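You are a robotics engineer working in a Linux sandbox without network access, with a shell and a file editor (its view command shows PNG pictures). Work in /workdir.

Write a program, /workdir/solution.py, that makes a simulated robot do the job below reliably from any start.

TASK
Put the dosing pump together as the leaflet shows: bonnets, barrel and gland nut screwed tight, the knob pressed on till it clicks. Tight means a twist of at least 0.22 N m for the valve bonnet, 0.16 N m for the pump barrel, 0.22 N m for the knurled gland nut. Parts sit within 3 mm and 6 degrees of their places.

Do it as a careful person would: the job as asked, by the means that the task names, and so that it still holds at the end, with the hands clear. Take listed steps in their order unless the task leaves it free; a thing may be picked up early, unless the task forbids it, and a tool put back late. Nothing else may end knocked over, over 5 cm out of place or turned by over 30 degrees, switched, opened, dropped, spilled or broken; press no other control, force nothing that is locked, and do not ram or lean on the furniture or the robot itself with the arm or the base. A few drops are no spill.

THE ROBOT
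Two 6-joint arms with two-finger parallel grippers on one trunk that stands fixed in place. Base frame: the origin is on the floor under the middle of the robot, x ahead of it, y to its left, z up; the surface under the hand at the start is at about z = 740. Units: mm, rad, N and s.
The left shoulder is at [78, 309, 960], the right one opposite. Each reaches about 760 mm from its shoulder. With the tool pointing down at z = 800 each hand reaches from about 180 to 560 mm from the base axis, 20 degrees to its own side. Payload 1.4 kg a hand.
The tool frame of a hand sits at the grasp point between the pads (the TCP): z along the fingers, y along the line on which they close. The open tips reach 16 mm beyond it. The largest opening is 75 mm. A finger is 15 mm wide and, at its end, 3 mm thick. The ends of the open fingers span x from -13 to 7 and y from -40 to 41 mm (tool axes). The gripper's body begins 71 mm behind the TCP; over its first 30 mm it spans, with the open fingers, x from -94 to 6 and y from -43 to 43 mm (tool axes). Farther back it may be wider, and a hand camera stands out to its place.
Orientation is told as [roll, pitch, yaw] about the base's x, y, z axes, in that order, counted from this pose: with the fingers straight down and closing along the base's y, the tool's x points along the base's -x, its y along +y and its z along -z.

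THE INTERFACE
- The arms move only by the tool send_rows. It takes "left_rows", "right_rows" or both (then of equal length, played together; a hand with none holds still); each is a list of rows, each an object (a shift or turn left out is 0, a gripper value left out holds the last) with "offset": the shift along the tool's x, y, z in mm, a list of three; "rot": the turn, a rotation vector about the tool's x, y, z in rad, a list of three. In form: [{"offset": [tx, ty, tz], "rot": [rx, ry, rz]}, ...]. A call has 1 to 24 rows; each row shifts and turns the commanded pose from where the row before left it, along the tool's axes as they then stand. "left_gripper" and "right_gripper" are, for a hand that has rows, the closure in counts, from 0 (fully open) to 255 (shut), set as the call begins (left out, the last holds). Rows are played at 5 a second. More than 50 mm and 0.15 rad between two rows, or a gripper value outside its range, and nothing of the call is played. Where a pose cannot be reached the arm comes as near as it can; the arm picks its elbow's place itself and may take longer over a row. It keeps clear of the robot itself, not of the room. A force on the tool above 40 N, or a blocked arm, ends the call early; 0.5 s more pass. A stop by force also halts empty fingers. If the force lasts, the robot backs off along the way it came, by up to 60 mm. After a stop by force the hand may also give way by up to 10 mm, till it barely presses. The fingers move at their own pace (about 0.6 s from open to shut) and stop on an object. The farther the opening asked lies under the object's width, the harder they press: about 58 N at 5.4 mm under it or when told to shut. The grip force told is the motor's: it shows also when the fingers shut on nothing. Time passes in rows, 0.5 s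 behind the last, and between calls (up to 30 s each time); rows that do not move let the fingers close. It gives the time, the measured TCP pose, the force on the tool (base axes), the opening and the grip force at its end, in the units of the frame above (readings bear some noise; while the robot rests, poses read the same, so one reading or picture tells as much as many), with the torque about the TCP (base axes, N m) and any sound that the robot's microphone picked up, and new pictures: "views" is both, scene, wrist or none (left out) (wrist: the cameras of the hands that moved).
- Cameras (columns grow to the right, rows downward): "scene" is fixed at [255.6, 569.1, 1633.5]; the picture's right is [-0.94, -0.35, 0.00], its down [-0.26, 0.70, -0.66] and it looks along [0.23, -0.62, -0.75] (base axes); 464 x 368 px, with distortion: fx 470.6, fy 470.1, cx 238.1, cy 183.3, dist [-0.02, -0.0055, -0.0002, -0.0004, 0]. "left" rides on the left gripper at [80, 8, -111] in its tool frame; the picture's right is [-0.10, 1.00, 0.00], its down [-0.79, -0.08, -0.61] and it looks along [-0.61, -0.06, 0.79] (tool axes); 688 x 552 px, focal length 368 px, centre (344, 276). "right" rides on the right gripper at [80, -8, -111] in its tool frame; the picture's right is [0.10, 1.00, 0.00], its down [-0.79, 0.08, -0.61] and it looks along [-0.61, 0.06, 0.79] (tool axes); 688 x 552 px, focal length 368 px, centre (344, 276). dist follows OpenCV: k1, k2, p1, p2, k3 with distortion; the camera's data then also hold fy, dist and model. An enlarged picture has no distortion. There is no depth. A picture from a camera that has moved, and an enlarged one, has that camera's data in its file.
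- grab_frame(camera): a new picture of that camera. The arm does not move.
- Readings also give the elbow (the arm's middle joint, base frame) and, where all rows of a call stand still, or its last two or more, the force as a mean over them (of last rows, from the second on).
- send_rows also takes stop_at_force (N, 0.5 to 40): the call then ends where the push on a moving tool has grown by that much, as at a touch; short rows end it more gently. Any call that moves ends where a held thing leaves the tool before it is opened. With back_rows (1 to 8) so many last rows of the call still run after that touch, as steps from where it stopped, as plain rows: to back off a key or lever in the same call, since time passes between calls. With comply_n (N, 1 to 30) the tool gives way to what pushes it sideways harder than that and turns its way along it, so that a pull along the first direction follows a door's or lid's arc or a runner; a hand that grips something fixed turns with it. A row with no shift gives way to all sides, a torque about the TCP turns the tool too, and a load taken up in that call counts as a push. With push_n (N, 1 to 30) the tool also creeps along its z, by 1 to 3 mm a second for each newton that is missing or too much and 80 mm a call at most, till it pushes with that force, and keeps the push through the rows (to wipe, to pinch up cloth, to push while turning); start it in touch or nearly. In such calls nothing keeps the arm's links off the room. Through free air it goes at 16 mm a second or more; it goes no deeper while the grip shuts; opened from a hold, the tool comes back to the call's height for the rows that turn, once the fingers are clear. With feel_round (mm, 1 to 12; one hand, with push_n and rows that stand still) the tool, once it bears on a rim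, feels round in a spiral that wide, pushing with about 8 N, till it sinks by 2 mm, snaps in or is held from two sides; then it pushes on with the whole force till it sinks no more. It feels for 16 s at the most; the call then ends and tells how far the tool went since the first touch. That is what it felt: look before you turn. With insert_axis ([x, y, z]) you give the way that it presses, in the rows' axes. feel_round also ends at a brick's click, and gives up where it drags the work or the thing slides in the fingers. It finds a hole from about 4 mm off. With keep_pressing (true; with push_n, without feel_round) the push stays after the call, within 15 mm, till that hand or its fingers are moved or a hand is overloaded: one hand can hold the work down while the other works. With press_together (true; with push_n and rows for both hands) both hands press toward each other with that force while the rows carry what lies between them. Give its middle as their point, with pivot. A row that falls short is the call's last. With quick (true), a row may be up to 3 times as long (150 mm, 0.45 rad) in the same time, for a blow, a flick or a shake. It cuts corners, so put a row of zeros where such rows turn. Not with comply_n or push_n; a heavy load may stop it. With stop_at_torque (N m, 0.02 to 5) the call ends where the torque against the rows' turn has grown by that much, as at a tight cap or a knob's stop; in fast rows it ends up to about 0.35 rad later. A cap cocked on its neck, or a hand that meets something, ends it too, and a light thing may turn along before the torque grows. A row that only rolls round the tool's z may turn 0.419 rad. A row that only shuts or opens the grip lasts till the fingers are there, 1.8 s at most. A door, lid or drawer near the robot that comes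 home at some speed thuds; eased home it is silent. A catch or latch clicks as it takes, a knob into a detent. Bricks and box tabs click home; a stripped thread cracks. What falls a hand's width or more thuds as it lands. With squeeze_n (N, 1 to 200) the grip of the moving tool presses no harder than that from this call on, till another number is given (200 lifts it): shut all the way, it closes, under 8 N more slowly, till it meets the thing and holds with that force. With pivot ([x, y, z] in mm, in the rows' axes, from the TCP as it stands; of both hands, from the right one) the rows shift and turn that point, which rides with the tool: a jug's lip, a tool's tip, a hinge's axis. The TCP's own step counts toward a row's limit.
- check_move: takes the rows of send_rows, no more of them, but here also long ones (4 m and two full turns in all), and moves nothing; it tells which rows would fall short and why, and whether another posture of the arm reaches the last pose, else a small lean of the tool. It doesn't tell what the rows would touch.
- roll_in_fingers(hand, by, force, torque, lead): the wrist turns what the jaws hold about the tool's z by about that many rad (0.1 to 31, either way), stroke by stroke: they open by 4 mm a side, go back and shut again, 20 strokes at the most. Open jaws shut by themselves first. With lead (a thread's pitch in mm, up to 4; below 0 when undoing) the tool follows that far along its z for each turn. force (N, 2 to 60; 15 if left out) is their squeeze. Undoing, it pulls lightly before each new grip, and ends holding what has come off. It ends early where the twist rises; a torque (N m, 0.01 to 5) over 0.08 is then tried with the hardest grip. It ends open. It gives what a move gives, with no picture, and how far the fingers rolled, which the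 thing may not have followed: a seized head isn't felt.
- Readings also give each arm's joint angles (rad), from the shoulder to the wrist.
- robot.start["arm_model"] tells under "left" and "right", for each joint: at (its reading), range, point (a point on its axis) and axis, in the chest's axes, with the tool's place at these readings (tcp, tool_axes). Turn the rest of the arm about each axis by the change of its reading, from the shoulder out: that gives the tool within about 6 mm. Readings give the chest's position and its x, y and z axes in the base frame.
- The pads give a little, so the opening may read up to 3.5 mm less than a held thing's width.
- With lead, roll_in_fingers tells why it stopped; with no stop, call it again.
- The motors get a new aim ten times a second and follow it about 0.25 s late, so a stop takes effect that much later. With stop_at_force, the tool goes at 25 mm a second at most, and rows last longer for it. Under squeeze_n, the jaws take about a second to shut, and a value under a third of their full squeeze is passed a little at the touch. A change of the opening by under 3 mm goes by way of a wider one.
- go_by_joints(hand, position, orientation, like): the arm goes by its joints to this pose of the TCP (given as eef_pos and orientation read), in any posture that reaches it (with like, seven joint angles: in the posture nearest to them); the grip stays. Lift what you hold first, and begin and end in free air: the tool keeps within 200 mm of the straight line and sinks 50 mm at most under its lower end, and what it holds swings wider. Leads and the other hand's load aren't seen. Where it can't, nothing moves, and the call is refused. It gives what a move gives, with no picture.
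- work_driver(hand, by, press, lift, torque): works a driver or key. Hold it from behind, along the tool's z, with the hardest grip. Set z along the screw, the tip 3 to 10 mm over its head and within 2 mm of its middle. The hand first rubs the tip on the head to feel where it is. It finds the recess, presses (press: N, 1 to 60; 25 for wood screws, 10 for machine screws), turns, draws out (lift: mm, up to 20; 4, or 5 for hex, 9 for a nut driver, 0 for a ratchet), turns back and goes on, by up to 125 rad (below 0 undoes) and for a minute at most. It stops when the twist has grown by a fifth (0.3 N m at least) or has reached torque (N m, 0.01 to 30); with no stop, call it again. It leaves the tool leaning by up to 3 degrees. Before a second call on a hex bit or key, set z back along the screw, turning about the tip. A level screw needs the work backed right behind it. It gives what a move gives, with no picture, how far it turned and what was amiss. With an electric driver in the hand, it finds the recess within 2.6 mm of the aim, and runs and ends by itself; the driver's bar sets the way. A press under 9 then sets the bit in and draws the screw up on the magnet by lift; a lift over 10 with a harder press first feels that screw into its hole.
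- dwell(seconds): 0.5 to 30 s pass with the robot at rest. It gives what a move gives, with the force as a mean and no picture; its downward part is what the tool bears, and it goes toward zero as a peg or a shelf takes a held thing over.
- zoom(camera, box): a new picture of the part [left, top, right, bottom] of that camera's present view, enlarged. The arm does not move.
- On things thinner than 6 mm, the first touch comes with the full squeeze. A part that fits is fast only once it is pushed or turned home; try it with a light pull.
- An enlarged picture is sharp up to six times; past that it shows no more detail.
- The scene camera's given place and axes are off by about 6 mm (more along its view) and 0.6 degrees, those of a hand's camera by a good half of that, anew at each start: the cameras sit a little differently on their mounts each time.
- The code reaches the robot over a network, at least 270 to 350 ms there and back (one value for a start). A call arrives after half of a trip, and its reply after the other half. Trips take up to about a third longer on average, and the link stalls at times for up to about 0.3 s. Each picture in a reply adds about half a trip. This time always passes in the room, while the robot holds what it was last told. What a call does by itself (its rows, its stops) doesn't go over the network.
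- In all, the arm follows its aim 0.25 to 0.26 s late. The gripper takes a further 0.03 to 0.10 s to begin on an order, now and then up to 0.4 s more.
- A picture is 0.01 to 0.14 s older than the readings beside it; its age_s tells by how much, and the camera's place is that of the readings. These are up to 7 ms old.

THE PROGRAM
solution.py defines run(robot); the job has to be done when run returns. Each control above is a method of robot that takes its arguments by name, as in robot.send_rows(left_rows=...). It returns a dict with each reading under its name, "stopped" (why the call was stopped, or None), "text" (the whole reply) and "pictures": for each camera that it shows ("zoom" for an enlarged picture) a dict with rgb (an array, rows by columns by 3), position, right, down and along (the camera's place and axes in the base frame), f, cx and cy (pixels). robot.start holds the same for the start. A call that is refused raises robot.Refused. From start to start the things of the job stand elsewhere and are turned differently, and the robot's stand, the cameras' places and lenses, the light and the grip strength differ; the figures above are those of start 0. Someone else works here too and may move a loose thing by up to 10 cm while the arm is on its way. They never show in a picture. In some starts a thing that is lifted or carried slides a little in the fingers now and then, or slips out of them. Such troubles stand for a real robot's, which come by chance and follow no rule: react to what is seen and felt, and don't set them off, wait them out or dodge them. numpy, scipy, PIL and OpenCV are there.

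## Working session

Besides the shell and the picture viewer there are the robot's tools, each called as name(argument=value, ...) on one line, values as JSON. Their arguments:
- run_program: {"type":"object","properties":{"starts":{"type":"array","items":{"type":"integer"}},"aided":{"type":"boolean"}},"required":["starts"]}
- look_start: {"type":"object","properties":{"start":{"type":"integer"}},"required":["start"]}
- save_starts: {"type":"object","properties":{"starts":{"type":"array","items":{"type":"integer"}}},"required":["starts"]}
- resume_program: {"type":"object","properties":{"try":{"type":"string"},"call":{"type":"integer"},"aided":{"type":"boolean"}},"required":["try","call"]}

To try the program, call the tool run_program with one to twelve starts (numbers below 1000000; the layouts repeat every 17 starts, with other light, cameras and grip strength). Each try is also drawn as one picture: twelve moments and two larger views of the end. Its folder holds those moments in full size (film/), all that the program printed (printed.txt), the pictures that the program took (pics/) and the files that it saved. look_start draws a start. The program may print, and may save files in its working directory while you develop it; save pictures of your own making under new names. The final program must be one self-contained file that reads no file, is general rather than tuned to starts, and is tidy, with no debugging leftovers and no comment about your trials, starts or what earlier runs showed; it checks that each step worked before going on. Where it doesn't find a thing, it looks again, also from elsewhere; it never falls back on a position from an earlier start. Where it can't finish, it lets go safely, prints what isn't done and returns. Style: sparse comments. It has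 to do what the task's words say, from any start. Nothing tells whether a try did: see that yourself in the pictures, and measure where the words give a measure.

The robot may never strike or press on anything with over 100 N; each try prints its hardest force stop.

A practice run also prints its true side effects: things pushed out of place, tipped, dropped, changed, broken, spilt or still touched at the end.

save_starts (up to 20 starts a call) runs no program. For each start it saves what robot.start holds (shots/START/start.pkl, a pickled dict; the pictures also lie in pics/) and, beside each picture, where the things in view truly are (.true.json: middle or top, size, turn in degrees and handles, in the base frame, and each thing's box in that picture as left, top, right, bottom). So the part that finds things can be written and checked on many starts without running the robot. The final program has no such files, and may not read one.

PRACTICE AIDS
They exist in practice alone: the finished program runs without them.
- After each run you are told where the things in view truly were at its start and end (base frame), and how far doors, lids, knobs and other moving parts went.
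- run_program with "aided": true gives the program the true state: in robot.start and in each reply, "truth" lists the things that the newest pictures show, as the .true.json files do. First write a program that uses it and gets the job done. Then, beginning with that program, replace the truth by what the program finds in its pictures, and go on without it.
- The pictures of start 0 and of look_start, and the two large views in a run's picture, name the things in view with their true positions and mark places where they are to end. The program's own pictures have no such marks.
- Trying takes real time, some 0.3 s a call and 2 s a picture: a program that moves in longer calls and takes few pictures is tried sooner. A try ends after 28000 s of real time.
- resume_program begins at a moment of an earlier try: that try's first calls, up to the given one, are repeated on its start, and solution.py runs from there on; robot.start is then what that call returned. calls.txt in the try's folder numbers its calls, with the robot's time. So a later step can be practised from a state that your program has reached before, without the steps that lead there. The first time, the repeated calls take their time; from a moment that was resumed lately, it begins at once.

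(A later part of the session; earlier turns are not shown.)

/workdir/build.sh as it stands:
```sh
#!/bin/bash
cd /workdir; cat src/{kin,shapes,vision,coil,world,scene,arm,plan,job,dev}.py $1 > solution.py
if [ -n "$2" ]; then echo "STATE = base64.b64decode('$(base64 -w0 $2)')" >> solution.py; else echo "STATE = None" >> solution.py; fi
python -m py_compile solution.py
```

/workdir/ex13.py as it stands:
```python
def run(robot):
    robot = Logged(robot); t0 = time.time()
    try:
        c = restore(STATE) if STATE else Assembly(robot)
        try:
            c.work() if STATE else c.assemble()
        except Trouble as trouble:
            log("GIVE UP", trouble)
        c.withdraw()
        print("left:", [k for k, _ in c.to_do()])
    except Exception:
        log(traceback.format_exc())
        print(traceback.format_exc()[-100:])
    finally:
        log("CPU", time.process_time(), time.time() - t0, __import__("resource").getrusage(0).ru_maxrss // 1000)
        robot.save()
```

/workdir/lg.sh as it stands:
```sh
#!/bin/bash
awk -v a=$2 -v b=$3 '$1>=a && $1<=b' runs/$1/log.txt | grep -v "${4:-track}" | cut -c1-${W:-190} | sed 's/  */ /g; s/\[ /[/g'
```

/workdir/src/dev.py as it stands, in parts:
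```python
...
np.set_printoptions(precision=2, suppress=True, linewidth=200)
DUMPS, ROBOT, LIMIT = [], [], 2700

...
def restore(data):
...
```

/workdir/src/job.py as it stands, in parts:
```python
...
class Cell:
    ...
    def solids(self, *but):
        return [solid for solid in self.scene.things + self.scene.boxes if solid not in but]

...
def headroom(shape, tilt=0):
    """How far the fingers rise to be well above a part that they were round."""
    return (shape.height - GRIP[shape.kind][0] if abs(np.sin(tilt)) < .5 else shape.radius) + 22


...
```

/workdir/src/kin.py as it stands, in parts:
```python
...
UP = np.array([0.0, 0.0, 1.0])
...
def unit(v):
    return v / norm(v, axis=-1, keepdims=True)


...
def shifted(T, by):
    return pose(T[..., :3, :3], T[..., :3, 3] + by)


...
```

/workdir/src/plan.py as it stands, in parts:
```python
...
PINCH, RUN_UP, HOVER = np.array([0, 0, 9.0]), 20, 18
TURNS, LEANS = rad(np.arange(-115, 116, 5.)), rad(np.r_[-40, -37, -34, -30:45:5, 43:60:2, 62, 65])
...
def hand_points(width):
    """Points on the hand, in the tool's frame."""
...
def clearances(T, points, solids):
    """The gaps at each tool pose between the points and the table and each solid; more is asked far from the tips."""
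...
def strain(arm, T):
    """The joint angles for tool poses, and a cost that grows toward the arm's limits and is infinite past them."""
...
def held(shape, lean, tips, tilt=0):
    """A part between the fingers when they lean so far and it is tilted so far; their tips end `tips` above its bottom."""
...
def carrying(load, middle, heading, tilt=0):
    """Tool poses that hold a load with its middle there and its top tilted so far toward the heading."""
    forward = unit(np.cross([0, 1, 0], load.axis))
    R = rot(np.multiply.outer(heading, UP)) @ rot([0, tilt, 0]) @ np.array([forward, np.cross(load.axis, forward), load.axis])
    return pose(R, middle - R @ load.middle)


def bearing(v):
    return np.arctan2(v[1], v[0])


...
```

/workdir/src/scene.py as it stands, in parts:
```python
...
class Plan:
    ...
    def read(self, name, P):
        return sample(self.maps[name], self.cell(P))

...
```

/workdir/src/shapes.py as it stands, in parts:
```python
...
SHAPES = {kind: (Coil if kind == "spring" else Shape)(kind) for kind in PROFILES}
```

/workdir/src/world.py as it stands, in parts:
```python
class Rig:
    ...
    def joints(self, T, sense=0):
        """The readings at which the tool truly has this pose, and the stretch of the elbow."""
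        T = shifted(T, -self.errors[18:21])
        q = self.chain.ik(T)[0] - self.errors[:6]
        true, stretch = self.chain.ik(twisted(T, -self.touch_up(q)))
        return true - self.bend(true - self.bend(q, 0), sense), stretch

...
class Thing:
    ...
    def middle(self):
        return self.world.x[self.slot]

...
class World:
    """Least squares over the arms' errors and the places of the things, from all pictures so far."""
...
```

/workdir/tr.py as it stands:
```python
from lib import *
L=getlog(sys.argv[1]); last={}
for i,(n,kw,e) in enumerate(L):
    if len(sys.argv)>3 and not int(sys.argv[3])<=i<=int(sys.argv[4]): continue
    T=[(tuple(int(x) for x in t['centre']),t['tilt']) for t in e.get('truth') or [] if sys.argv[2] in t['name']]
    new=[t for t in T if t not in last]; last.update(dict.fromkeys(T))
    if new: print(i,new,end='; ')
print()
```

```bash
cd /workdir && sed -n 401,801p src/job.py
```

```text
        def at(height, twist=0):
            T = carrying(arm.load, goal(height), heading + twist, tilt)
            return arm.tipped(T, arm.tilt * max(0, 1 + (height - rise) / min(rise, RUN_UP)))

        def behind(height):
            return norm(apply(arm.pose, arm.foot) - apply(at(height), arm.foot))

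        def aside():
            return norm(level(apply(arm.pose, arm.foot) - apply(at(rise), arm.foot)))

        self.hover(arm, carrying(arm.load, goal(rise), heading, tilt))
        log("  hover", apply(arm.pose, arm.foot) - apply(at(rise), arm.foot), np.degrees([heading, slant(arm.load)]))
        if norm(arm.load.axis - axis) > .12 or norm(arm.load.middle - middle) > 7:
            raise Trouble(f"the {shape.kind} has slid in the fingers")
        for attempt, trim in enumerate(arm.approaches(at(rise + 12), aside() > 2.5 * within)):
            arm.carry_on([at(rise - 4), at(rise - 10)], 1.7, trim, still=3)
            log("  gate", apply(arm.pose, arm.foot) - apply(at(rise - 10), arm.foot), np.degrees(arm.trim - trim))
            if aside() < within * (1 + attempt / 5):
                break
        else:
            raise Misheld(f"the {shape.kind} doesn't come over its place")
        heights = [rise - RUN_UP] * int(rise > RUN_UP)
        if rise > RUN_UP + 24:
            for height, speed in ((max(rise - HOVER - 14, 25), 2), (23, 3)):
                arm.carry_on([at(h) for h in heights + [height]], speed, still=2)
                heights = []
                log("  halfway", behind(height))
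                if behind(height) > 8:
                    arm.carry_on([at(height, twist) for twist in (.12, -.12, 0)], 4, trim, still=2)
                    log("  twisted", behind(height))
                if behind(height) > 10.5:
                    raise Trouble(f"the {shape.kind} catches on its way in")
            heights = [17]
        trim, aim = arm.trim, np.zeros(3)
        for _ in range(tries):
            arm.carry_on([shifted(at(height), aim) for height in heights + [-1.5]], 2, trim, still=3)
            left = apply(arm.pose, arm.load.middle) - goal(0)
            log("  reading", left)
            if not 4 < left[2] < 18:
                break
            heights, aim = [left[2] + 8, left[2] + 3], aim - .6 * level(left)
        return left

    def let_go(self, arm, tilt=0):
        """Open the fingers, rise and take a picture."""
        shape = arm.load.shape
        arm.release(max(GRIP[shape.kind][1], arm.width + 1) + 9)
        arm.follow(arm.line(shifted(arm.pose, headroom(shape, tilt) * UP)), 8, 4, still=4, views="wrist")

    def set_down(self, arm, middle, tilt, turns):
        shape = arm.load.shape
        middle = middle + level(self.lower(arm, lambda height: middle + height * UP, HOVER, self.solids(), 4, 1, tilt, turns))
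        if abs(tilt) < .6:
            thing = self.scene.thing(shape, np.r_[middle[:2], TABLE + shape.height / 2], UP, TABLE, 1.5 + 8 * tilt)
        else:
            thing = self.scene.thing(shape, middle, arm.pose[:3, :3] @ arm.load.axis, None, 2)
        self.scene.things.append(thing)
        self.let_go(arm, tilt)
        look = self.inspect(arm, thing)
        log("  set down", shape.kind, look.shows(thing), thing.middle - middle, truth(arm, shape.kind, middle))

    def drag(self, thing):
        """Draw a part that is too far off to grip nearer, with a fingertip on it; a hand rolled on its side reaches further."""
        options, top = [], np.r_[thing.middle[:2], thing.top]
        for arm, lean, roll, swerve in product(self.arms, rad(np.arange(44, 72, 2)), rad([-100, -80, 80, 100]), (0, .4, -.4)):
            heading = bearing(top[:2] - arm.chain.base)
            R, tips = attitude(heading, lean) @ rot(roll * UP), hand_points(0)[:12]
            tip = tips[(tips @ R[2]).argmin()]
            T, pull = pose(R, top + [2, 0, 0] @ rot(-heading * UP) - R @ tip), [-DRAG, 0, 0] @ rot(-(heading + swerve) * UP)
            cost = effort(arm, shifted(T, np.outer([0, .5, 1], pull) - 4 * UP), 25, [0], self.solids(thing)).max()
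            room = min(solid.distance(thing.middle + np.outer([.5, 1], pull)).min() for solid in self.solids(thing))
            options.append((cost + 2 * lean + abs(swerve) + 9 * ramp(room - thing.shape.radius, 20, 0), arm, T, pull))
        cost, arm, T, pull = cheapest(options)
        log("drag", thing.kind, cost, arm.hand, T[:3, 2], T[:3, 0], pull)
        if np.isfinite(cost):
            self.hover(arm, shifted(T, 25 * UP), thing, opening=0, squeeze_n=10)
            T = shifted(T, level(thing.middle - top))
            arm.carry_on([shifted(T, 6 * UP)], 3, still=2)
            log("  above", arm.pose[:3, 3] - T[:3, 3], truth(arm, thing.kind))
            arm.carry_on([T, shifted(T, -10 * UP), shifted(T, pull - 10 * UP)], 3, still=2)
            log("  dragged", arm.pose[:3, 3] - T[:3, 3] - pull, arm.reply[arm.hand + "_ft_force"], truth(arm, thing.kind))
            arm.follow(arm.line(shifted(arm.pose, 30 * UP)), 8, 4)

    def put_away(self, arm):
        """Set the load down wherever that is easiest."""
        for upright in (True, False):
            way = cheapest(self.settings([Hold(0, arm, arm.load, 0, 0)], self.solids(), upright))
            if np.isfinite(way[0]):
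                return self.set_down(arm, *way[2:])
        raise Trouble(f"there is no place to set the {arm.load.shape.kind} down")


# Height of each part's bottom in the finished pump, and the part whose axis it is centred on.
PLACES = {"seat": (787.5, "port"), "poppet": (791, "seat"), "spring": (814, "poppet"), "bonnet": (783.3, "seat"),
          "ring": (794, "boss"), "barrel": (783.3, "ring"), "piston": (801.5, "barrel"), "bush": (856.3, "barrel"),
          "nut": (850.3, "barrel"), "knob": (896, "piston")}
# How far a part still goes down as it is screwed or pressed.
TRAVEL = {"bonnet": 8, "barrel": 8, "nut": 8, "knob": 5}
# Screwed parts: where the fingertips end, the width there, the twist asked for.
THREADS = {"bonnet": (8, 42, .22), "barrel": (42, 40, .16), "nut": (8, 50, .22)}
# The heights above their rest between which these parts go over from the barrel's axis to the rod's.
OVER_THE_ROD = {"bush": (24, 44), "nut": (13, 25)}
PITCH, SNUG, ROD = 4, rad(670), 898.5


class Assembly(Handling):
    """The leaflet's steps; a step is a kind of part and the port or boss that it belongs on."""

    def __init__(self, robot):
        super().__init__(robot)
        self.fitted, self.turned, self.done = {}, Counter(), set()
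        self.reachable, self.missing, self.unsure = [], [], False

    def sites(self, kind):
        return self.scene.of("port" if COUNT[kind] == 2 else "boss")

    def to_do(self):
        return [(kind, site) for kind in PLACES for site in self.sites(kind) if (kind, site) not in self.done]

    def stack(self, site):
        return [site] + [thing for (_, under), thing in self.fitted.items() if under is site]

    def goal(self, kind, site, height=0):
        """Where a part's middle is, so far above its rest; the bush and the nut start on the rod, which may lean."""
        bottom, under = PLACES[kind]
        base = self.fitted.get((under, site), site).middle
        if kind in OVER_THE_ROD:
            base = base + ramp(height, *OVER_THE_ROD[kind]) * (self.fitted.get(("piston", site), site).middle - base)
        return np.r_[base[:2], bottom + TRAVEL.get(kind, 0) + SHAPES[kind].height / 2 + height]

    def rise(self, kind, site):
        return max(thing.top for thing in self.stack(site)) + HOVER + SHAPES[kind].height / 2 - self.goal(kind, site)[2]

    def direct(self, holds, kind, site, *but):
        return self.best_hold(holds, self.goal(kind, site), self.rise(kind, site), self.solids(*but, *self.stack(site)), 6)

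    def relay(self, thing, holds, site):
        """The cheapest way by a free spot on the table: its cost, the first hold and how the part is set down."""
        solids, best = self.solids(thing), (np.inf,)
        for cost, hold, middle, tilt, turns in self.settings(holds, solids, thing.axis is UP) if holds else []:
            if cost + 1 < best[0]:
                turned = rot((bearing(middle[:2] - hold.arm.chain.base) + turns[0]) * UP)
                axis = UP if abs(tilt) < .6 else turned @ [np.sin(tilt), 0, np.cos(tilt)]
                there = Thing(World(), thing.shape, middle, axis, None, 1)
                rest = min(self.direct(self.holds(there, solids), thing.kind, site, thing)[0], 40 - 5 * axis[0])
                best = cheapest([best, (cost + rest, hold, middle, tilt, turns)])
                if best[0] < cheapest(holds).cost + (1.5 if thing.axis is UP else 9):
                    break
        return best

    def shift(self, thing, way):
        _, hold, *setting = way
        self.take(thing, hold)
        self.set_down(hold.arm, *setting)

    def fetch(self, kind, site):
        """Take a part in a way that suits its place, moving it to a better spot first if need be."""
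        others = [port for port in self.sites(kind) if port is not site and (kind, port) not in self.fitted]
        for _ in range(5):
            if not self.scene.loose(kind) and not self.search(kind):
                raise Trouble(f"a {kind} can't be found")
            thing = min(self.scene.loose(kind), key=lambda t: norm(t.middle - site.middle) - sum(norm(t.middle - p.middle) for p in others))
            holds = list(self.holds(thing, self.round_about(thing)))
            cost, hold = self.direct(holds, kind, site, thing)
            way = self.relay(thing, holds, site) if cost > 3 else (np.inf,)
            log("fetch", kind, cost, way[0], len(holds))
            if np.isfinite(cost) and cost < way[0] + 2:
                return self.take(thing, hold)
            if np.isinf(way[0]):
                if thing.shape.height < 2 * thing.shape.radius:
                    self.drag(thing)
                self.scene.forget(thing)
                raise Lost(kind, thing.middle, "can't be reached")
            self.shift(thing, way)
        raise Trouble(f"the {kind} can't be held as it has to go in")

    def clear_the_way(self):
        """Move the parts that the growing pump would shield while they can still be reached."""
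        coming, gone = [], []
        for kind in PLACES:
            for thing in self.scene.loose(kind) if coming else []:
                if thing not in self.reachable and thing in self.scene.things:
                    self.reachable.append(thing)
                    later = self.solids(thing, *gone) + coming
                    if not any(hold.cost < 4 for hold in self.holds(thing, later)):
                        holds = list(self.holds(thing, self.solids(thing)))
                        log("shielded", kind, cheapest(holds)[0], cheapest(self.holds(thing, later))[0])
                        if cheapest(holds)[0] < cheapest(self.holds(thing, later))[0] - 2:
                            way = self.relay(thing, holds, self.sites(kind)[0])
                            if np.isfinite(way[0]):
                                self.shift(thing, way)
            gone += self.scene.loose(kind)
            coming += [Thing(World(), SHAPES[kind], self.goal(kind, site), UP, None, 1)
                       for site in self.sites(kind) if (kind, site) not in self.fitted]

    def expect(self, kind, site, down=0):
        """Take a part to be on the pump, so far below its rest; of the piston only the top of its rod shows."""
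        if (kind, site) in self.fitted:
            self.scene.forget(self.fitted[kind, site])
        middle = self.goal(kind, site) - down * UP
        if kind == "piston":
            spread = 2 if ("bush", site) in self.fitted else 5
            thing = self.scene.thing(SHAPES["rod"], np.r_[middle[:2], ROD], UP, ROD - SHAPES["rod"].height / 2, spread)
        else:
            thing = self.scene.thing(SHAPES[kind], middle, UP, None, 2)
        thing.loose, self.fitted[kind, site] = False, thing
        self.scene.things.append(thing)
        return thing

    def sits(self, kind, site, down=0, arm=None):
        """Whether a part is in its place, by the arm's last picture or from other sides; None if it isn't seen at all."""
        thing, seen = self.expect(kind, site, down), None
        place = thing.middle.copy()
        for arm, T in chain([(arm, None)] * (arm is not None), self.viewpoints(place, rad(30), 3)):
            if T is not None:
                self.look_from(arm, T)
            look = self.inspect(arm, thing)
            log("  sits?", kind, look.shows(thing), thing.middle - place, look.shows(thing) and np.degrees(look.tilt(thing)), truth(arm, kind, place))
            if look.shows(thing):
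                seen = bool(kind == "piston" or norm(thing.middle - place) < 3 and look.tilt(thing) < rad(9))
                if seen:
                    break
        return seen

    def check(self, kind, site, arm=None):
        """Make sure that a part rests in its place; if it doesn't, it counts as loose again."""
        seen = self.sits(kind, site, 0, arm)
        if not seen:
            thing = self.fitted.pop((kind, site))
            self.done.discard((kind, site))
            if seen is None:
                self.scene.forget(thing)
                raise Lost(kind, thing.middle, "isn't on the pump")
            thing.loose = True
            raise Trouble(f"the {kind} doesn't sit right")

    def insert(self, kind, site):
        arm, solids = self.carrier, self.solids(*self.stack(site))
        arm.clicked = False
        left = self.lower(arm, lambda height: self.goal(kind, site, height), self.rise(kind, site), solids, 1.4, 3)
        if kind == "knob":
            return self.press(arm, site)
        if 2.5 < left[2] < 7:
            arm.push(2.5)
            log("  pushed", apply(arm.pose, arm.load.middle) - self.goal(kind, site), arm.reply[arm.hand + "_ft_force"])
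            arm.push(0)
        if 2 < left[2] < 12:
            look = arm.look()
            self.observe(arm, look, True)
            left = apply(look.camera @ inv(arm.rig.mount), arm.load.middle) - self.goal(kind, site)
        log("  seen", left, arm.reply[arm.hand + "_ft_force"], truth(arm, kind, site.middle))
        if left[2] > {"ring": 3.5, "piston": 12}.get(kind, 4.5) or norm(left[:2]) > {"piston": 12}.get(kind, 6):
            raise Trouble(f"the {kind} doesn't go in")
        self.expect(kind, site)
        self.let_go(arm)
        self.check(kind, site, arm)

    def press(self, arm, site):
        """Press the knob on, harder and harder till it clicks."""
        for force in (4, 8, 12, 16, 20, 24):
            left = apply(arm.pose, arm.load.middle) - self.goal("knob", site)
            log("  press", force, left, arm.reply[arm.hand + "_ft_force"], arm.clicked, truth(arm, "knob"))
            if arm.clicked or norm(left[:2]) > 6 or left[2] < -14:
                break
            with suppress(Stopped):
                arm.push(force)
        arm.push(0)
        if not arm.clicked and apply(arm.pose, arm.load.middle)[2] > self.goal("knob", site)[2] - 1:
            raise Trouble("the knob doesn't go on")
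        thing = self.expect("knob", site, TRAVEL["knob"])
        self.let_go(arm)
        if not self.sits("knob", site, TRAVEL["knob"], arm) and not arm.clicked:
            self.scene.forget(self.fitted.pop(("knob", site)))
            raise Lost("knob", thing.middle, "didn't click")

    def screw(self, kind, site):
        thing, (tips, width, twist) = self.fitted[kind, site], THREADS[kind]
        solids, rise, options = self.solids(*self.stack(site)), self.rise(kind, site) - tips + 7, []
        for arm, lean in product(self.arms, LEANS[LEANS >= 0]):
            load = held(thing.shape, lean, tips)
            first, last, entry = widest_stroke(arm, load, self.goal(kind, site) - 4 * UP, rise, width + 12, solids)
            options.append((last - first + .5 * lean + .3 * (arm in self.parked), arm, load, first, last, entry))
        _, arm, load, first, last, entry = cheapest(options)
        log("screw", kind, arm.hand, np.degrees([slant(load), first, last, entry]))
        if first - last < .3:
            raise Trouble(f"there is no room to turn the {kind}")
        self.hover(arm, carrying(load, thing.middle + rise * UP, entry), thing, opening=width + 12, squeeze_n=30)
        start, heading, tight = (thing.middle + np.r_[site.middle[:2], thing.middle[2]]) / 2, entry, False
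        arm.carry_on([carrying(load, start, heading)], 4)
        middle, before = start, self.turned[kind, site]
        while not tight and self.turned[kind, site] - before < 5.5 * np.pi:
            arm.follow(arm.rig.joints(carrying(load, middle, np.linspace(heading, first, 60)))[0], 35, 4, still=2)
            arm.send(still=6, opening=0)
            log("  shut", arm.width, arm.reply[arm.hand + "_finger_force"], apply(arm.pose, load.middle) - middle)
            angle, tight = self.stroke(arm, middle, first - last, twist, SNUG - self.turned[kind, site])
            gripped, heading = arm.width > width - 5, first - angle
            self.turned[kind, site] += angle * gripped
            sunk = (self.turned[kind, site] - before) * PITCH / 2 / np.pi
            middle = np.r_[start[:2], max(start[2] - sunk, self.goal(kind, site)[2] - TRAVEL[kind])]
            self.expect(kind, site, self.goal(kind, site)[2] - middle[2])
            arm.release(width + 12)
            if not gripped:
                raise Trouble(f"the fingers came off the {kind}")
        arm.follow(arm.rig.joints(carrying(load, middle, np.linspace(heading, entry, 60)))[0], 35, 4, still=0)
        arm.follow(arm.line(carrying(load, middle + rise * UP, entry)), 8, 4, still=4, views="wrist")
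        arm.command = None
        log("  screwed", np.degrees(self.turned[kind, site]), tight)
        home = self.sits(kind, site, TRAVEL[kind], arm) or self.turned[kind, site] > SNUG
        if not (tight and home):
            raise Trouble(f"the {kind} doesn't come tight in its place")

    def stroke(self, arm, middle, angle, twist, free):
        """Swing the shut hand clockwise round a part, in short steps beyond `free`; gives how far, and whether it is tight."""
        start, width, aim, came = arm.pose, arm.width, 0, 0

        def swing(angles, **options):
            R = rot(np.multiply.outer(-angles, UP))
            sink = np.multiply.outer(1.5 + angles * PITCH / 2 / np.pi, UP)
            T = pose(R @ start[:3, :3], middle + R @ (start[:3, 3] - middle) - sink)
            with suppress(Stopped):
                arm.send(arm.lead(arm.rig.joints(T)[0]), **options)
            came = angles[-1] - rotvec(arm.pose[:3, :3] @ T[-1, :3, :3].T)[2]
            log("   turn", np.degrees([angles[-1], came]), arm.pose[:3, 3] - T[-1, :3, 3], arm.reply[arm.hand + "_ft_force"], arm.reply[arm.hand + "_wrist_torque"], arm.width)
            return came, arm.reply[arm.hand + "_wrist_torque"][2]

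        while aim < angle - .01 and arm.width > width - 4:
            reach = min(np.clip(free - aim, rad(9), rad(88)), angle - aim)
            angles = np.linspace(aim, aim + reach, int(reach / rad(4)) + 2)[1:]
            came, torque = swing(angles, still=0, stop_at_torque=twist + .08)
            aim = angles[-1]
            if arm.reply["stopped"] or torque > twist:
                for aim in came + rad(np.arange(1.5, 7.6)):
                    came, torque = swing(np.array([aim]), still=2)
                    if torque > twist + .17:
                        return came, True
        return came, False

    def audit(self):
        """After a mishap at the pump, look whether the parts that lie open on it are still in their places."""
        for (kind, site), thing in list(self.fitted.items()):
            if thing is self.stack(site)[-1] and kind not in TRAVEL:
                self.check(kind, site)
        self.unsure = False

    def advance(self, kind, site, regrip):
        """Do a step, from whatever state an earlier try of it has left."""
        if self.carrier and (regrip or self.missing or self.carrier.load.shape.kind != kind):
            self.put_away(self.carrier)
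        while self.missing:
            self.search(*self.missing.pop())
        if self.unsure:
            self.audit()
        if (kind, site) not in self.fitted and not self.carrier and len(self.scene.of(kind)) < COUNT[kind]:
            with suppress(Trouble):
                self.check(kind, site)
        if (kind, site) not in self.fitted:
            if ("piston", site) in self.fitted:
                self.sits("piston", site)
            if not self.carrier:
                self.clear_the_way()
                self.fetch(kind, site)
            self.unsure = True
            self.insert(kind, site)
        if kind in THREADS:
            self.screw(kind, site)
        self.unsure = False
        self.done.add((kind, site))

    def assemble(self):
        self.survey()
        self.missing = [(kind, None) for kind in PLACES for _ in range(COUNT[kind] - len(self.scene.of(kind)))]
        log([(t.kind, t.middle.round().tolist()) for t in self.scene.things])
        checkpoint(self)
        self.work()

    def work(self):
        failures, trouble = Counter(), None
        while self.to_do():
            step = self.to_do()[0]
            try:
                if trouble:
                    self.back_off()
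                self.advance(*step, isinstance(trouble, Misheld) or failures[step] % 2 == 0)
                trouble, self.used = None, []
                checkpoint(self)
            except (Trouble, self.arms[0].robot.Refused) as mishap:
                log("TROUBLE", mishap)
                checkpoint(self)
                trouble = mishap
                failures[step] += 1
                if isinstance(trouble, Lost):
                    self.missing.append((trouble.kind, trouble.place))
                if failures[step] > 9:
                    raise

    def withdraw(self):
        """Set down what is held, and take the hands clear."""
        for action in (self.back_off, lambda: self.carrier and self.put_away(self.carrier), self.back_off,
                       *[partial(self.park, arm) for arm in self.arms]):
            with suppress(Trouble, self.arms[0].robot.Refused):
                action()
```

```bash
cd /workdir && ls runs | tail -40 && sed -i 's/\[\], \[\], 2700/[], [], 3200/' src/dev.py && ./build.sh ex13.py && wc solution.py
```

```text
019_start7
020_start0
020_start11
020_start12
020_start2
020_start4
020_start7
021_start18
021_start20
021_start25
021_start30
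021_start77
022_start20
023_start6
024_start6
025_start15
026_start14
026_start15
027_start0
027_start14
027_start15
027_start20
027_start6
028_start19
028_start21
028_start22
028_start24
028_start27
029_start11
029_start12
029_start16
029_start9
030_start28
030_start29
030_start33
030_start94
031_start35
031_start37
031_start39
031_start50
  2486  16399 129937 solution.py
```

run_program(starts=[52,42,47,54], aided=true)

```text
start 52: the program ran to its end; ended at 1657 s after 469 calls; force stops 0; side effects: none; picture: runs/032_start52/film.png
truly, at the start (base frame, mm): valve seat middle [393.0, 61.0, 748.0], turned 171.0 degrees; poppet middle [348.0, 277.0, 755.0], turned -135.0 degrees; valve spring middle [445.0, 248.0, 751.0], turned 83.0 degrees; valve seat middle [301.0, 141.0, 748.0], turned 39.0 degrees; poppet middle [660.0, 126.0, 755.0], turned 126.0 degrees; valve spring middle [376.0, 386.0, 748.0], turned -106.0 degrees; seal ring middle [356.0, -25.0, 744.0], turned -138.0 degrees; piston middle [574.0, -50.0, 792.0], turned 69.0 degrees; guide bush middle [656.0, -216.0, 748.0], turned -131.0 degrees; valve bonnet middle [594.0, 86.0, 775.0], turned 88.0 degrees; valve bonnet middle [361.0, 126.0, 775.0], turned 77.0 degrees; pump barrel middle [451.0, -309.0, 780.0], turned 179.0 degrees; knurled gland nut middle [525.0, -247.0, 752.0], turned -3.0 degrees; rod knob middle [312.0, -178.0, 751.0], turned 23.0 degrees
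truly, at the end (base frame, mm): piston middle [485.0, 51.0, 854.0], turned 83.0 degrees; guide bush middle [485.0, 51.0, 863.0], turned -99.0 degrees; valve bonnet middle [485.0, -28.0, 818.0], turned 85.0 degrees; valve bonnet middle [485.0, 128.0, 818.0], turned 79.0 degrees; pump barrel middle [485.0, 50.0, 823.0], turned -139.0 degrees; knurled gland nut middle [485.0, 50.0, 863.0], turned 23.0 degrees; rod knob middle [485.0, 51.0, 907.0], turned 55.0 degrees
left: []

start 42: the program ran to its end; ended at 1085 s after 288 calls; force stops 0; side effects: none; picture: runs/032_start42/film.png
truly, at the start (base frame, mm): valve seat middle [371.0, -62.0, 748.0], turned 82.0 degrees; poppet middle [428.0, -111.0, 755.0], turned -179.0 degrees; valve spring middle [592.0, 32.0, 747.0], turned -90.0 degrees; valve seat middle [384.0, 243.0, 748.0], turned 175.0 degrees; poppet middle [567.0, -123.0, 755.0], turned 2.0 degrees; valve spring middle [330.0, -13.0, 748.0], turned -76.0 degrees; seal ring middle [308.0, -126.0, 744.0], turned 69.0 degrees; piston middle [509.0, -408.0, 792.0], turned -82.0 degrees; guide bush middle [405.0, -321.0, 748.0], turned -83.0 degrees; valve bonnet middle [620.0, 87.0, 775.0], turned 58.0 degrees; valve bonnet middle [616.0, -147.0, 775.0], turned -81.0 degrees; pump barrel middle [296.0, -277.0, 780.0], turned -164.0 degrees; knurled gland nut middle [440.0, -574.0, 752.0], turned 70.0 degrees; rod knob middle [489.0, -342.0, 751.0], turned 132.0 degrees
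truly, at the end (base frame, mm): poppet middle [486.0, -73.0, 806.0], turned -153.0 degrees; valve spring middle [487.0, -74.0, 822.0], turned -179.0 degrees; valve seat middle [486.0, -72.0, 796.0], turned 144.0 degrees; piston middle [509.0, -408.0, 792.0], turned -82.0 degrees; valve bonnet middle [619.0, 7.0, 758.0], turned 153.0 degrees; valve bonnet middle [485.0, -228.0, 818.0], turned -90.0 degrees; knurled gland nut middle [440.0, -574.0, 752.0], turned 70.0 degrees; rod knob middle [489.0, -342.0, 751.0], turned 132.0 degrees
left: ['bonnet', 'ring', 'barrel', 'piston', 'bush', 'nut', 'knob']

start 47: the program ran to its end; ended at 1966 s after 597 calls; force stops 0; side effects: none; picture: runs/032_start47/film.png
truly, at the start (base frame, mm): valve seat middle [343.0, -8.0, 748.0], turned 120.0 degrees; poppet middle [628.0, 21.0, 755.0], turned -131.0 degrees; valve spring middle [364.0, 199.0, 748.0], turned -29.0 degrees; valve seat middle [421.0, -8.0, 748.0], turned 96.0 degrees; poppet middle [752.0, 365.0, 755.0], turned 82.0 degrees; valve spring middle [657.0, 263.0, 748.0], turned -173.0 degrees; seal ring middle [442.0, 67.0, 744.0], turned 9.0 degrees; piston middle [505.0, -261.0, 792.0], turned -172.0 degrees; guide bush middle [577.0, -216.0, 748.0], turned -140.0 degrees; valve bonnet middle [409.0, 287.0, 775.0], turned 1.0 degrees; valve bonnet middle [400.0, 140.0, 775.0], turned 112.0 degrees; pump barrel middle [408.0, -306.0, 780.0], turned 101.0 degrees; knurled gland nut middle [409.0, -79.0, 752.0], turned -34.0 degrees; rod knob middle [651.0, 168.0, 751.0], turned 0.0 degrees
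truly, at the end (base frame, mm): valve spring middle [537.0, -28.0, 822.0], turned -47.0 degrees; piston middle [535.0, 50.0, 854.0], turned -115.0 degrees; guide bush middle [535.0, 51.0, 863.0], turned -121.0 degrees; valve bonnet middle [535.0, 128.0, 818.0], turned -39.0 degrees; valve bonnet middle [535.0, -28.0, 818.0], turned 83.0 degrees; pump barrel middle [535.0, 50.0, 823.0], turned 142.0 degrees; knurled gland nut middle [535.0, 50.0, 863.0], turned -30.0 degrees; rod knob middle [535.0, 50.0, 907.0], turned -15.0 degrees
left: []

start 54: the program ran to its end; ended at 1910 s after 529 calls; force stops 0; side effects: none; picture: runs/032_start54/film.png
truly, at the start (base frame, mm): valve seat middle [467.0, 116.0, 748.0], turned 145.0 degrees; poppet middle [446.0, -117.0, 755.0], turned 103.0 degrees; valve spring middle [293.0, 105.0, 748.0], turned -136.0 degrees; valve seat middle [514.0, 222.0, 748.0], turned 41.0 degrees; poppet middle [325.0, 29.0, 755.0], turned -141.0 degrees; valve spring middle [309.0, 75.0, 747.0], turned 114.0 degrees; seal ring middle [532.0, 157.0, 744.0], turned -14.0 degrees; piston middle [712.0, -46.0, 792.0], turned -100.0 degrees; guide bush middle [681.0, 31.0, 748.0], turned -51.0 degrees; valve bonnet middle [367.0, -148.0, 775.0], turned 60.0 degrees; valve bonnet middle [587.0, 34.0, 775.0], turned 108.0 degrees; pump barrel middle [567.0, -203.0, 780.0], turned -94.0 degrees; knurled gland nut middle [667.0, -291.0, 752.0], turned -151.0 degrees; rod knob middle [310.0, -28.0, 751.0], turned 19.0 degrees; leaflet middle [701.0, 251.0, 873.0], turned -49.0 degrees
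truly, at the end (base frame, mm): valve spring middle [504.0, -32.0, 822.0], turned 179.0 degrees; piston middle [449.0, 25.0, 854.0], turned -61.0 degrees; guide bush middle [450.0, 25.0, 863.0], turned -64.0 degrees; valve bonnet middle [394.0, 80.0, 818.0], turned 72.0 degrees; valve bonnet middle [504.0, -30.0, 818.0], turned 96.0 degrees; pump barrel middle [449.0, 25.0, 823.0], turned -65.0 degrees; knurled gland nut middle [449.0, 25.0, 863.0], turned -120.0 degrees; rod knob middle [450.0, 25.0, 907.0], turned 37.0 degrees
left: []
```

```bash
cd /workdir && for s in 52 42 47 54; do echo == $s; grep "TROUBLE\|screwed\|GIVE\|SLID\|SEARCH\|MOVED\|CPU\|FOUND" runs/032_start$s/log.txt | cut -c1-220; done
```

```text
== 52
40 MOVED seat [386.82  55.74 748.41] [337.42  44.64 748.52]
40 TROUBLE the seat was moved
114    SLID
187   screwed 727.20 True
255   screwed 721.79 True
342   screwed 729.21 True
447   screwed 738.18 True
469 CPU 269.50 2372.75 513
== 42
187   screwed 736.06 True
198 TROUBLE the bonnet fell from the fingers
199 SEARCH bonnet [491.4  -72.25 907.96]
204 FOUND bonnet [620.3   12.17 756.2 ] [ 0.89  0.39 -0.24] [([619.0, 7.0, 758.0], 153.0, 104)]
206 TROUBLE the bonnet can't be reached
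207 SEARCH bonnet [620.32  12.61 756.18]
215 FOUND bonnet [620.04  12.2  755.33] [ 0.89  0.39 -0.23] [([619.0, 7.0, 758.0], 153.0, 104)]
215 TROUBLE the bonnet can't be reached
216 SEARCH bonnet [620.04  12.2  755.33]
225 FOUND bonnet [619.72  12.03 755.53] [ 0.89  0.39 -0.24] [([619.0, 7.0, 758.0], 153.0, 104)]
225 TROUBLE the bonnet can't be reached
226 SEARCH bonnet [619.72  12.03 755.53]
234 FOUND bonnet [619.9   12.19 755.63] [ 0.89  0.39 -0.23] [([619.0, 7.0, 758.0], 153.0, 104)]
234 TROUBLE the bonnet can't be reached
235 SEARCH bonnet [619.9   12.19 755.63]
244 FOUND bonnet [619.77  12.41 755.58] [ 0.89  0.39 -0.24] [([619.0, 7.0, 758.0], 153.0, 104)]
244 TROUBLE the bonnet can't be reached
245 SEARCH bonnet [619.77  12.41 755.58]
253 FOUND bonnet [619.97  12.03 755.64] [ 0.89  0.39 -0.23] [([619.0, 7.0, 758.0], 153.0, 104)]
253 TROUBLE the bonnet can't be reached
254 SEARCH bonnet [619.97  12.03 755.64]
264 FOUND bonnet [619.31  12.79 755.7 ] [ 0.89  0.39 -0.24] [([619.0, 7.0, 758.0], 153.0, 104)]
264 TROUBLE the bonnet can't be reached
265 SEARCH bonnet [619.31  12.79 755.7 ]
273 FOUND bonnet [620.28  12.43 755.28] [ 0.89  0.4  -0.23] [([619.0, 7.0, 758.0], 153.0, 104)]
273 TROUBLE the bonnet can't be reached
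274 SEARCH bonnet [620.28  12.43 755.28]
283 FOUND bonnet [619.45  12.53 755.54] [ 0.89  0.39 -0.24] [([619.0, 7.0, 758.0], 153.0, 104)]
283 TROUBLE the bonnet can't be reached
283 GIVE UP the bonnet can't be reached
288 CPU 311.37 1559.95 665
== 47
99 TROUBLE the poppet doesn't go in
231   screwed 735.81 True
301   screwed 740.55 True
411   screwed 733.96 True
573   screwed 777.96 True
597 CPU 294.35 2750.75 611
== 54
103 TROUBLE the spring didn't come between the fingers
105 SEARCH spring [306.36  72.68 747.28]
125    SLID
198   screwed 740.33 True
276   screwed 737.14 True
369   screwed 725.83 True
507   screwed 730.37 True
529 CPU 350.15 2686.04 582
```

View /workdir/runs/032_start42/film.png

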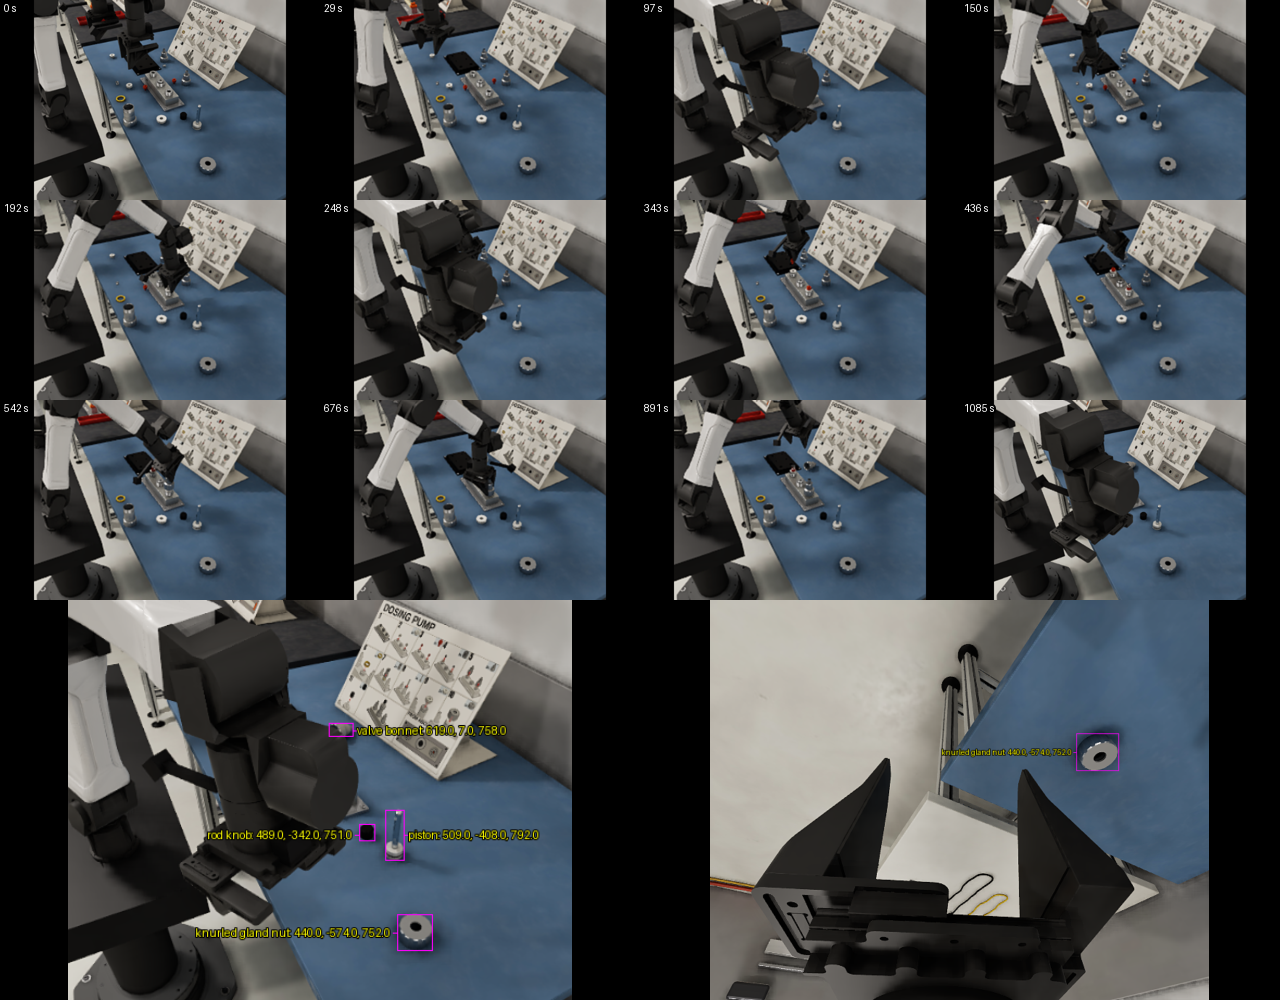

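```bash
cd /workdir && W=200 ./lg.sh 032_start42 187 207 "track" | head -70; cat t15.py; ls runs/032_start42/ | head -50
```

```text
187 screwed 736.06 True
187 sits? bonnet True [0.37 -0.44 0.42] 0.64 [([485.0, -228.0, 818.0], -90.0, 0)]
187 CHECKPOINT
187 fetch bonnet 1.98 inf 35
187 take bonnet [618.95 92.29 774.26] 1.18 left [35. -20.37 0. ]
195 down [-0.93 0.5 -1.09]
196 shut 28.50 56.80
198 STOP stopped in row 12 (left hand): the held thing left the tool; the commanded pose is now the measured one []
198 TROUBLE the bonnet fell from the fingers
198 CHECKPOINT
199 SEARCH bonnet [491.4 -72.25 907.96]
202 stray? bonnet 0.97 0.62 [620.94 12.16 755.9 ] [0.89 0.39 -0.24]
204 stray? bonnet 1.02 0.65 [620.7 11.47 755.46] [0.89 0.39 -0.24]
204 FOUND bonnet [620.3 12.17 756.2 ] [0.89 0.39 -0.24] [([619.0, 7.0, 758.0], 153.0, 104)]
206 sits? spring True [0.25 -0.18 0.68] 2.76 [([487.0, -74.0, 822.0], -179.0, 180)]
206 fetch bonnet inf inf 0
206 TROUBLE the bonnet can't be reached
206 CHECKPOINT
207 SEARCH bonnet [620.32 12.61 756.18]
import os; os.environ['MODS']='kin shapes vision coil world scene arm plan job dev'
from lib import *
import lib
def log(*a): print(*a)
lib.log=log
class R: start={'pictures':{}}; Refused=Exception
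lib.Logged(R)
lib.__dict__['__name__']='lib'
def cell(run,k=0):
    f=sorted(glob.glob(f'runs/{run}/state_*.pkl'),key=lambda s:int(s.split('_')[-1][:-4]))[k]
    return lib.restore(open(f,'rb').read())
calls.txt
dumps.pkl
film
film.png
log.pkl
log.txt
pics
printed.txt
solution.py
state_104.pkl
state_122.pkl
state_187.pkl
state_198.pkl
state_206.pkl
state_215.pkl
state_225.pkl
state_234.pkl
state_24.pkl
state_244.pkl
state_253.pkl
state_264.pkl
state_273.pkl
state_283.pkl
state_42.pkl
state_59.pkl
state_75.pkl
state_90.pkl
```

```bash
cd /workdir && python tr.py 032_start42 bonnet 186 200; sed -n 185,202p runs/032_start42/calls.txt | cut -c1-250
```

```text
186 [((620, 87, 775), 0), ((485, -228, 818), 0)]; 196 [((620, 88, 775), 0)]; 197 [((616, 89, 789), 1)]; 198 [((619, 7, 758), 104)]; 
185 694.6 s send_rows
186 697.9 s send_rows
187 702.3 s send_rows
188 707.4 s go_by_joints
189 709.6 s send_rows
190 715.3 s send_rows
191 721.1 s send_rows
192 722.2 s go_by_joints
193 725.8 s send_rows
194 731.0 s send_rows
195 734.0 s send_rows
196 736.1 s send_rows
197 738.5 s send_rows
198 742.0 s send_rows
199 743.7 s send_rows
200 744.9 s go_by_joints
201 747.9 s send_rows
202 757.2 s zoom
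```

```bash
cd /workdir && export OMP_NUM_THREADS=1 && cat > t17.py <<'E'
exec(open('t15.py').read())
c=lib.restore(open('runs/032_start42/state_206.pkl','rb').read())
sc=c.scene
print([(t.kind,t.middle.round()) for t in sc.things])
for b in sc.boxes: print(b.middle,b.half,np.degrees(bearing(b.T[:2,0])))
th=Thing(World(),SHAPES['bonnet'],np.array([620.3,12.17,756.2]),unit(np.array([.89,.39,-.24])),None,1)
sol=c.solids()
for arm in c.arms:
  for side in (1,-1):
    heading,tilt=bearing(th.axis*side),side*np.arccos(th.axis[2])
    for lean in LEANS[::2]:
        load=held(th.shape,lean,29,tilt)
        T=carrying(load,th.middle,np.array([heading]),tilt)
        rise=headroom(th.shape,tilt)
        st=[strain(arm,shifted(T,h*UP))[1][0] for h in (0,rise,rise+RUN_UP)]
        q,s=arm.rig.joints(T)
        if s[0]<1.1 and side==1:
            g=[clearances(shifted(T,h*UP),hand_points(56),[x]) for h in (0,) for x in sol]
            gg=[(getattr(x,'kind','box%d'%i),round(float(k[-1,0]),1)) for i,(x,k) in enumerate(zip(sol,g)) if len(k)>1 and k[-1,0]<10]
            print(arm.hand,side,round(np.degrees(lean)),np.round(st,1),s.round(3),np.degrees(q[0]).round(),'table',g[0][0].round(1),gg)
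print([np.degrees(a.chain.range).round().tolist() for a in c.arms])
E
python t17.py
```

```text
[('boss', array([ 486., -147.,  790.])), ('port', array([ 487., -225.,  788.])), ('port', array([485., -69., 788.])), ('ring', array([ 308., -125.,  745.])), ('bush', array([ 408., -319.,  748.])), ('knob', array([ 492., -339.,  751.])), ('barrel', array([ 297., -276.,  781.])), ('piston', array([ 512., -405.,  792.])), ('nut', array([ 446., -572.,  753.])), ('seat', array([ 487., -225.,  796.])), ('seat', array([486., -69., 796.])), ('poppet', array([ 487., -224.,  806.])), ('poppet', array([487., -69., 806.])), ('spring', array([ 487., -224.,  821.])), ('bonnet', array([ 487., -225.,  819.])), ('spring', array([487., -69., 823.]))]
[799.24 -31.41 855.  ] [ 40. 210. 152.] 6.356250539732576
[503.89 123.64 740.  ] [107.  65.   3.] -89.60717401767694
[503.89 123.64 740.  ] [88. 50. 18.] -89.60717401767694
[ 486.24 -146.49  740.  ] [130.  46.   8.] -89.60717401767694
[ 486.24 -146.49  740.  ] [104.    30.    39.75] -89.60717401767694
right 1 25 [inf inf inf] [1.09] [30. 86. 13. 57. 94.  4.] table [7.7] [('poppet', 5.3), ('spring', -4.7)]
right 1 35 [inf inf inf] [1.01] [30. 87. 13. 45. 95.  4.] table [7.3] [('port', -1.3), ('seat', -9.8), ('poppet', -8.8), ('spring', -4.5)]
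right 1 43 [0.8 1.  1.2] [0.95] [30. 71. 50. 17. 96.  3.] table [7.2] [('port', -8.8), ('seat', -7.8), ('poppet', -5.7), ('spring', 4.2), ('box20', -8.3)]
right 1 47 [0.2 0.2 0.3] [0.92] [30. 68. 59.  7. 97.  3.] table [7.2] [('port', -9.2), ('seat', -6.1), ('poppet', -4.7), ('spring', 6.2), ('box20', -18.3)]
right 1 51 [0. 0. 0.] [0.9] [30. 66. 66. -2. 97.  3.] table [7.2] [('port', -7.5), ('seat', -4.7), ('poppet', 2.1), ('spring', 8.9), ('box19', 3.5), ('box20', -28.0)]
right 1 55 [0. 0. 0.] [0.87] [ 31.  65.  72. -11.  97.   3.] table [0.3] [('port', -8.1), ('seat', -3.0), ('poppet', 4.5), ('box19', -7.7), ('box20', -31.6)]
right 1 59 [0. 0. 0.] [0.85] [ 31.  64.  77. -19.  98.   2.] table [-11.3] [('port', -5.7), ('seat', 2.1), ('poppet', 6.2), ('box19', -10.6), ('box20', -31.8)]
right 1 65 [0. 0. 0.] [0.82] [ 31.  65.  82. -31.  98.   2.] table [-28.5] [('port', -3.0), ('seat', 4.6), ('poppet', 8.8), ('spring', -1.8), ('box19', -13.1), ('box20', -32.2)]
left 1 35 [inf inf inf] [1.06] [ 32.  86.  13.  58. 118.  47.] table [7.3] [('port', -1.3), ('seat', -9.8), ('poppet', -8.8), ('spring', -4.5)]
left 1 43 [inf inf inf] [1.03] [ 34.  88.  13.  52. 125.  46.] table [7.2] [('port', -8.8), ('seat', -7.8), ('poppet', -5.7), ('spring', 4.2), ('box20', -8.3)]
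left 1 47 [inf inf inf] [1.01] [ 35.  89.  13.  48. 128.  45.] table [7.2] [('port', -9.2), ('seat', -6.1), ('poppet', -4.7), ('spring', 6.2), ('box20', -18.3)]
left 1 51 [3.2 inf inf] [0.99] [ 36.  82.  28.  36. 132.  44.] table [7.2] [('port', -7.5), ('seat', -4.7), ('poppet', 2.1), ('spring', 8.9), ('box19', 3.5), ('box20', -28.0)]
left 1 55 [2.4 2.5 2.7] [0.97] [ 37.  78.  39.  27. 135.  42.] table [0.3] [('port', -8.1), ('seat', -3.0), ('poppet', 4.5), ('box19', -7.7), ('box20', -31.6)]
left 1 59 [1.8 1.8 1.9] [0.96] [ 38.  76.  46.  18. 138.  40.] table [-11.3] [('port', -5.7), ('seat', 2.1), ('poppet', 6.2), ('box19', -10.6), ('box20', -31.8)]
left 1 65 [1.2 1.1 1.1] [0.94] [ 39.  75.  53.   6. 143.  36.] table [-28.5] [('port', -3.0), ('seat', 4.6), ('poppet', 8.8), ('spring', -1.8), ('box19', -13.1), ('box20', -32.2)]
[[[-148.0, 173.0], [-88.0, 118.0], [2.0, 175.0], [-88.0, 88.0], [2.0, 178.0], [-118.0, 118.0]], [[-148.0, 173.0], [-88.0, 118.0], [2.0, 175.0], [-88.0, 88.0], [2.0, 178.0], [-118.0, 118.0]]]
```

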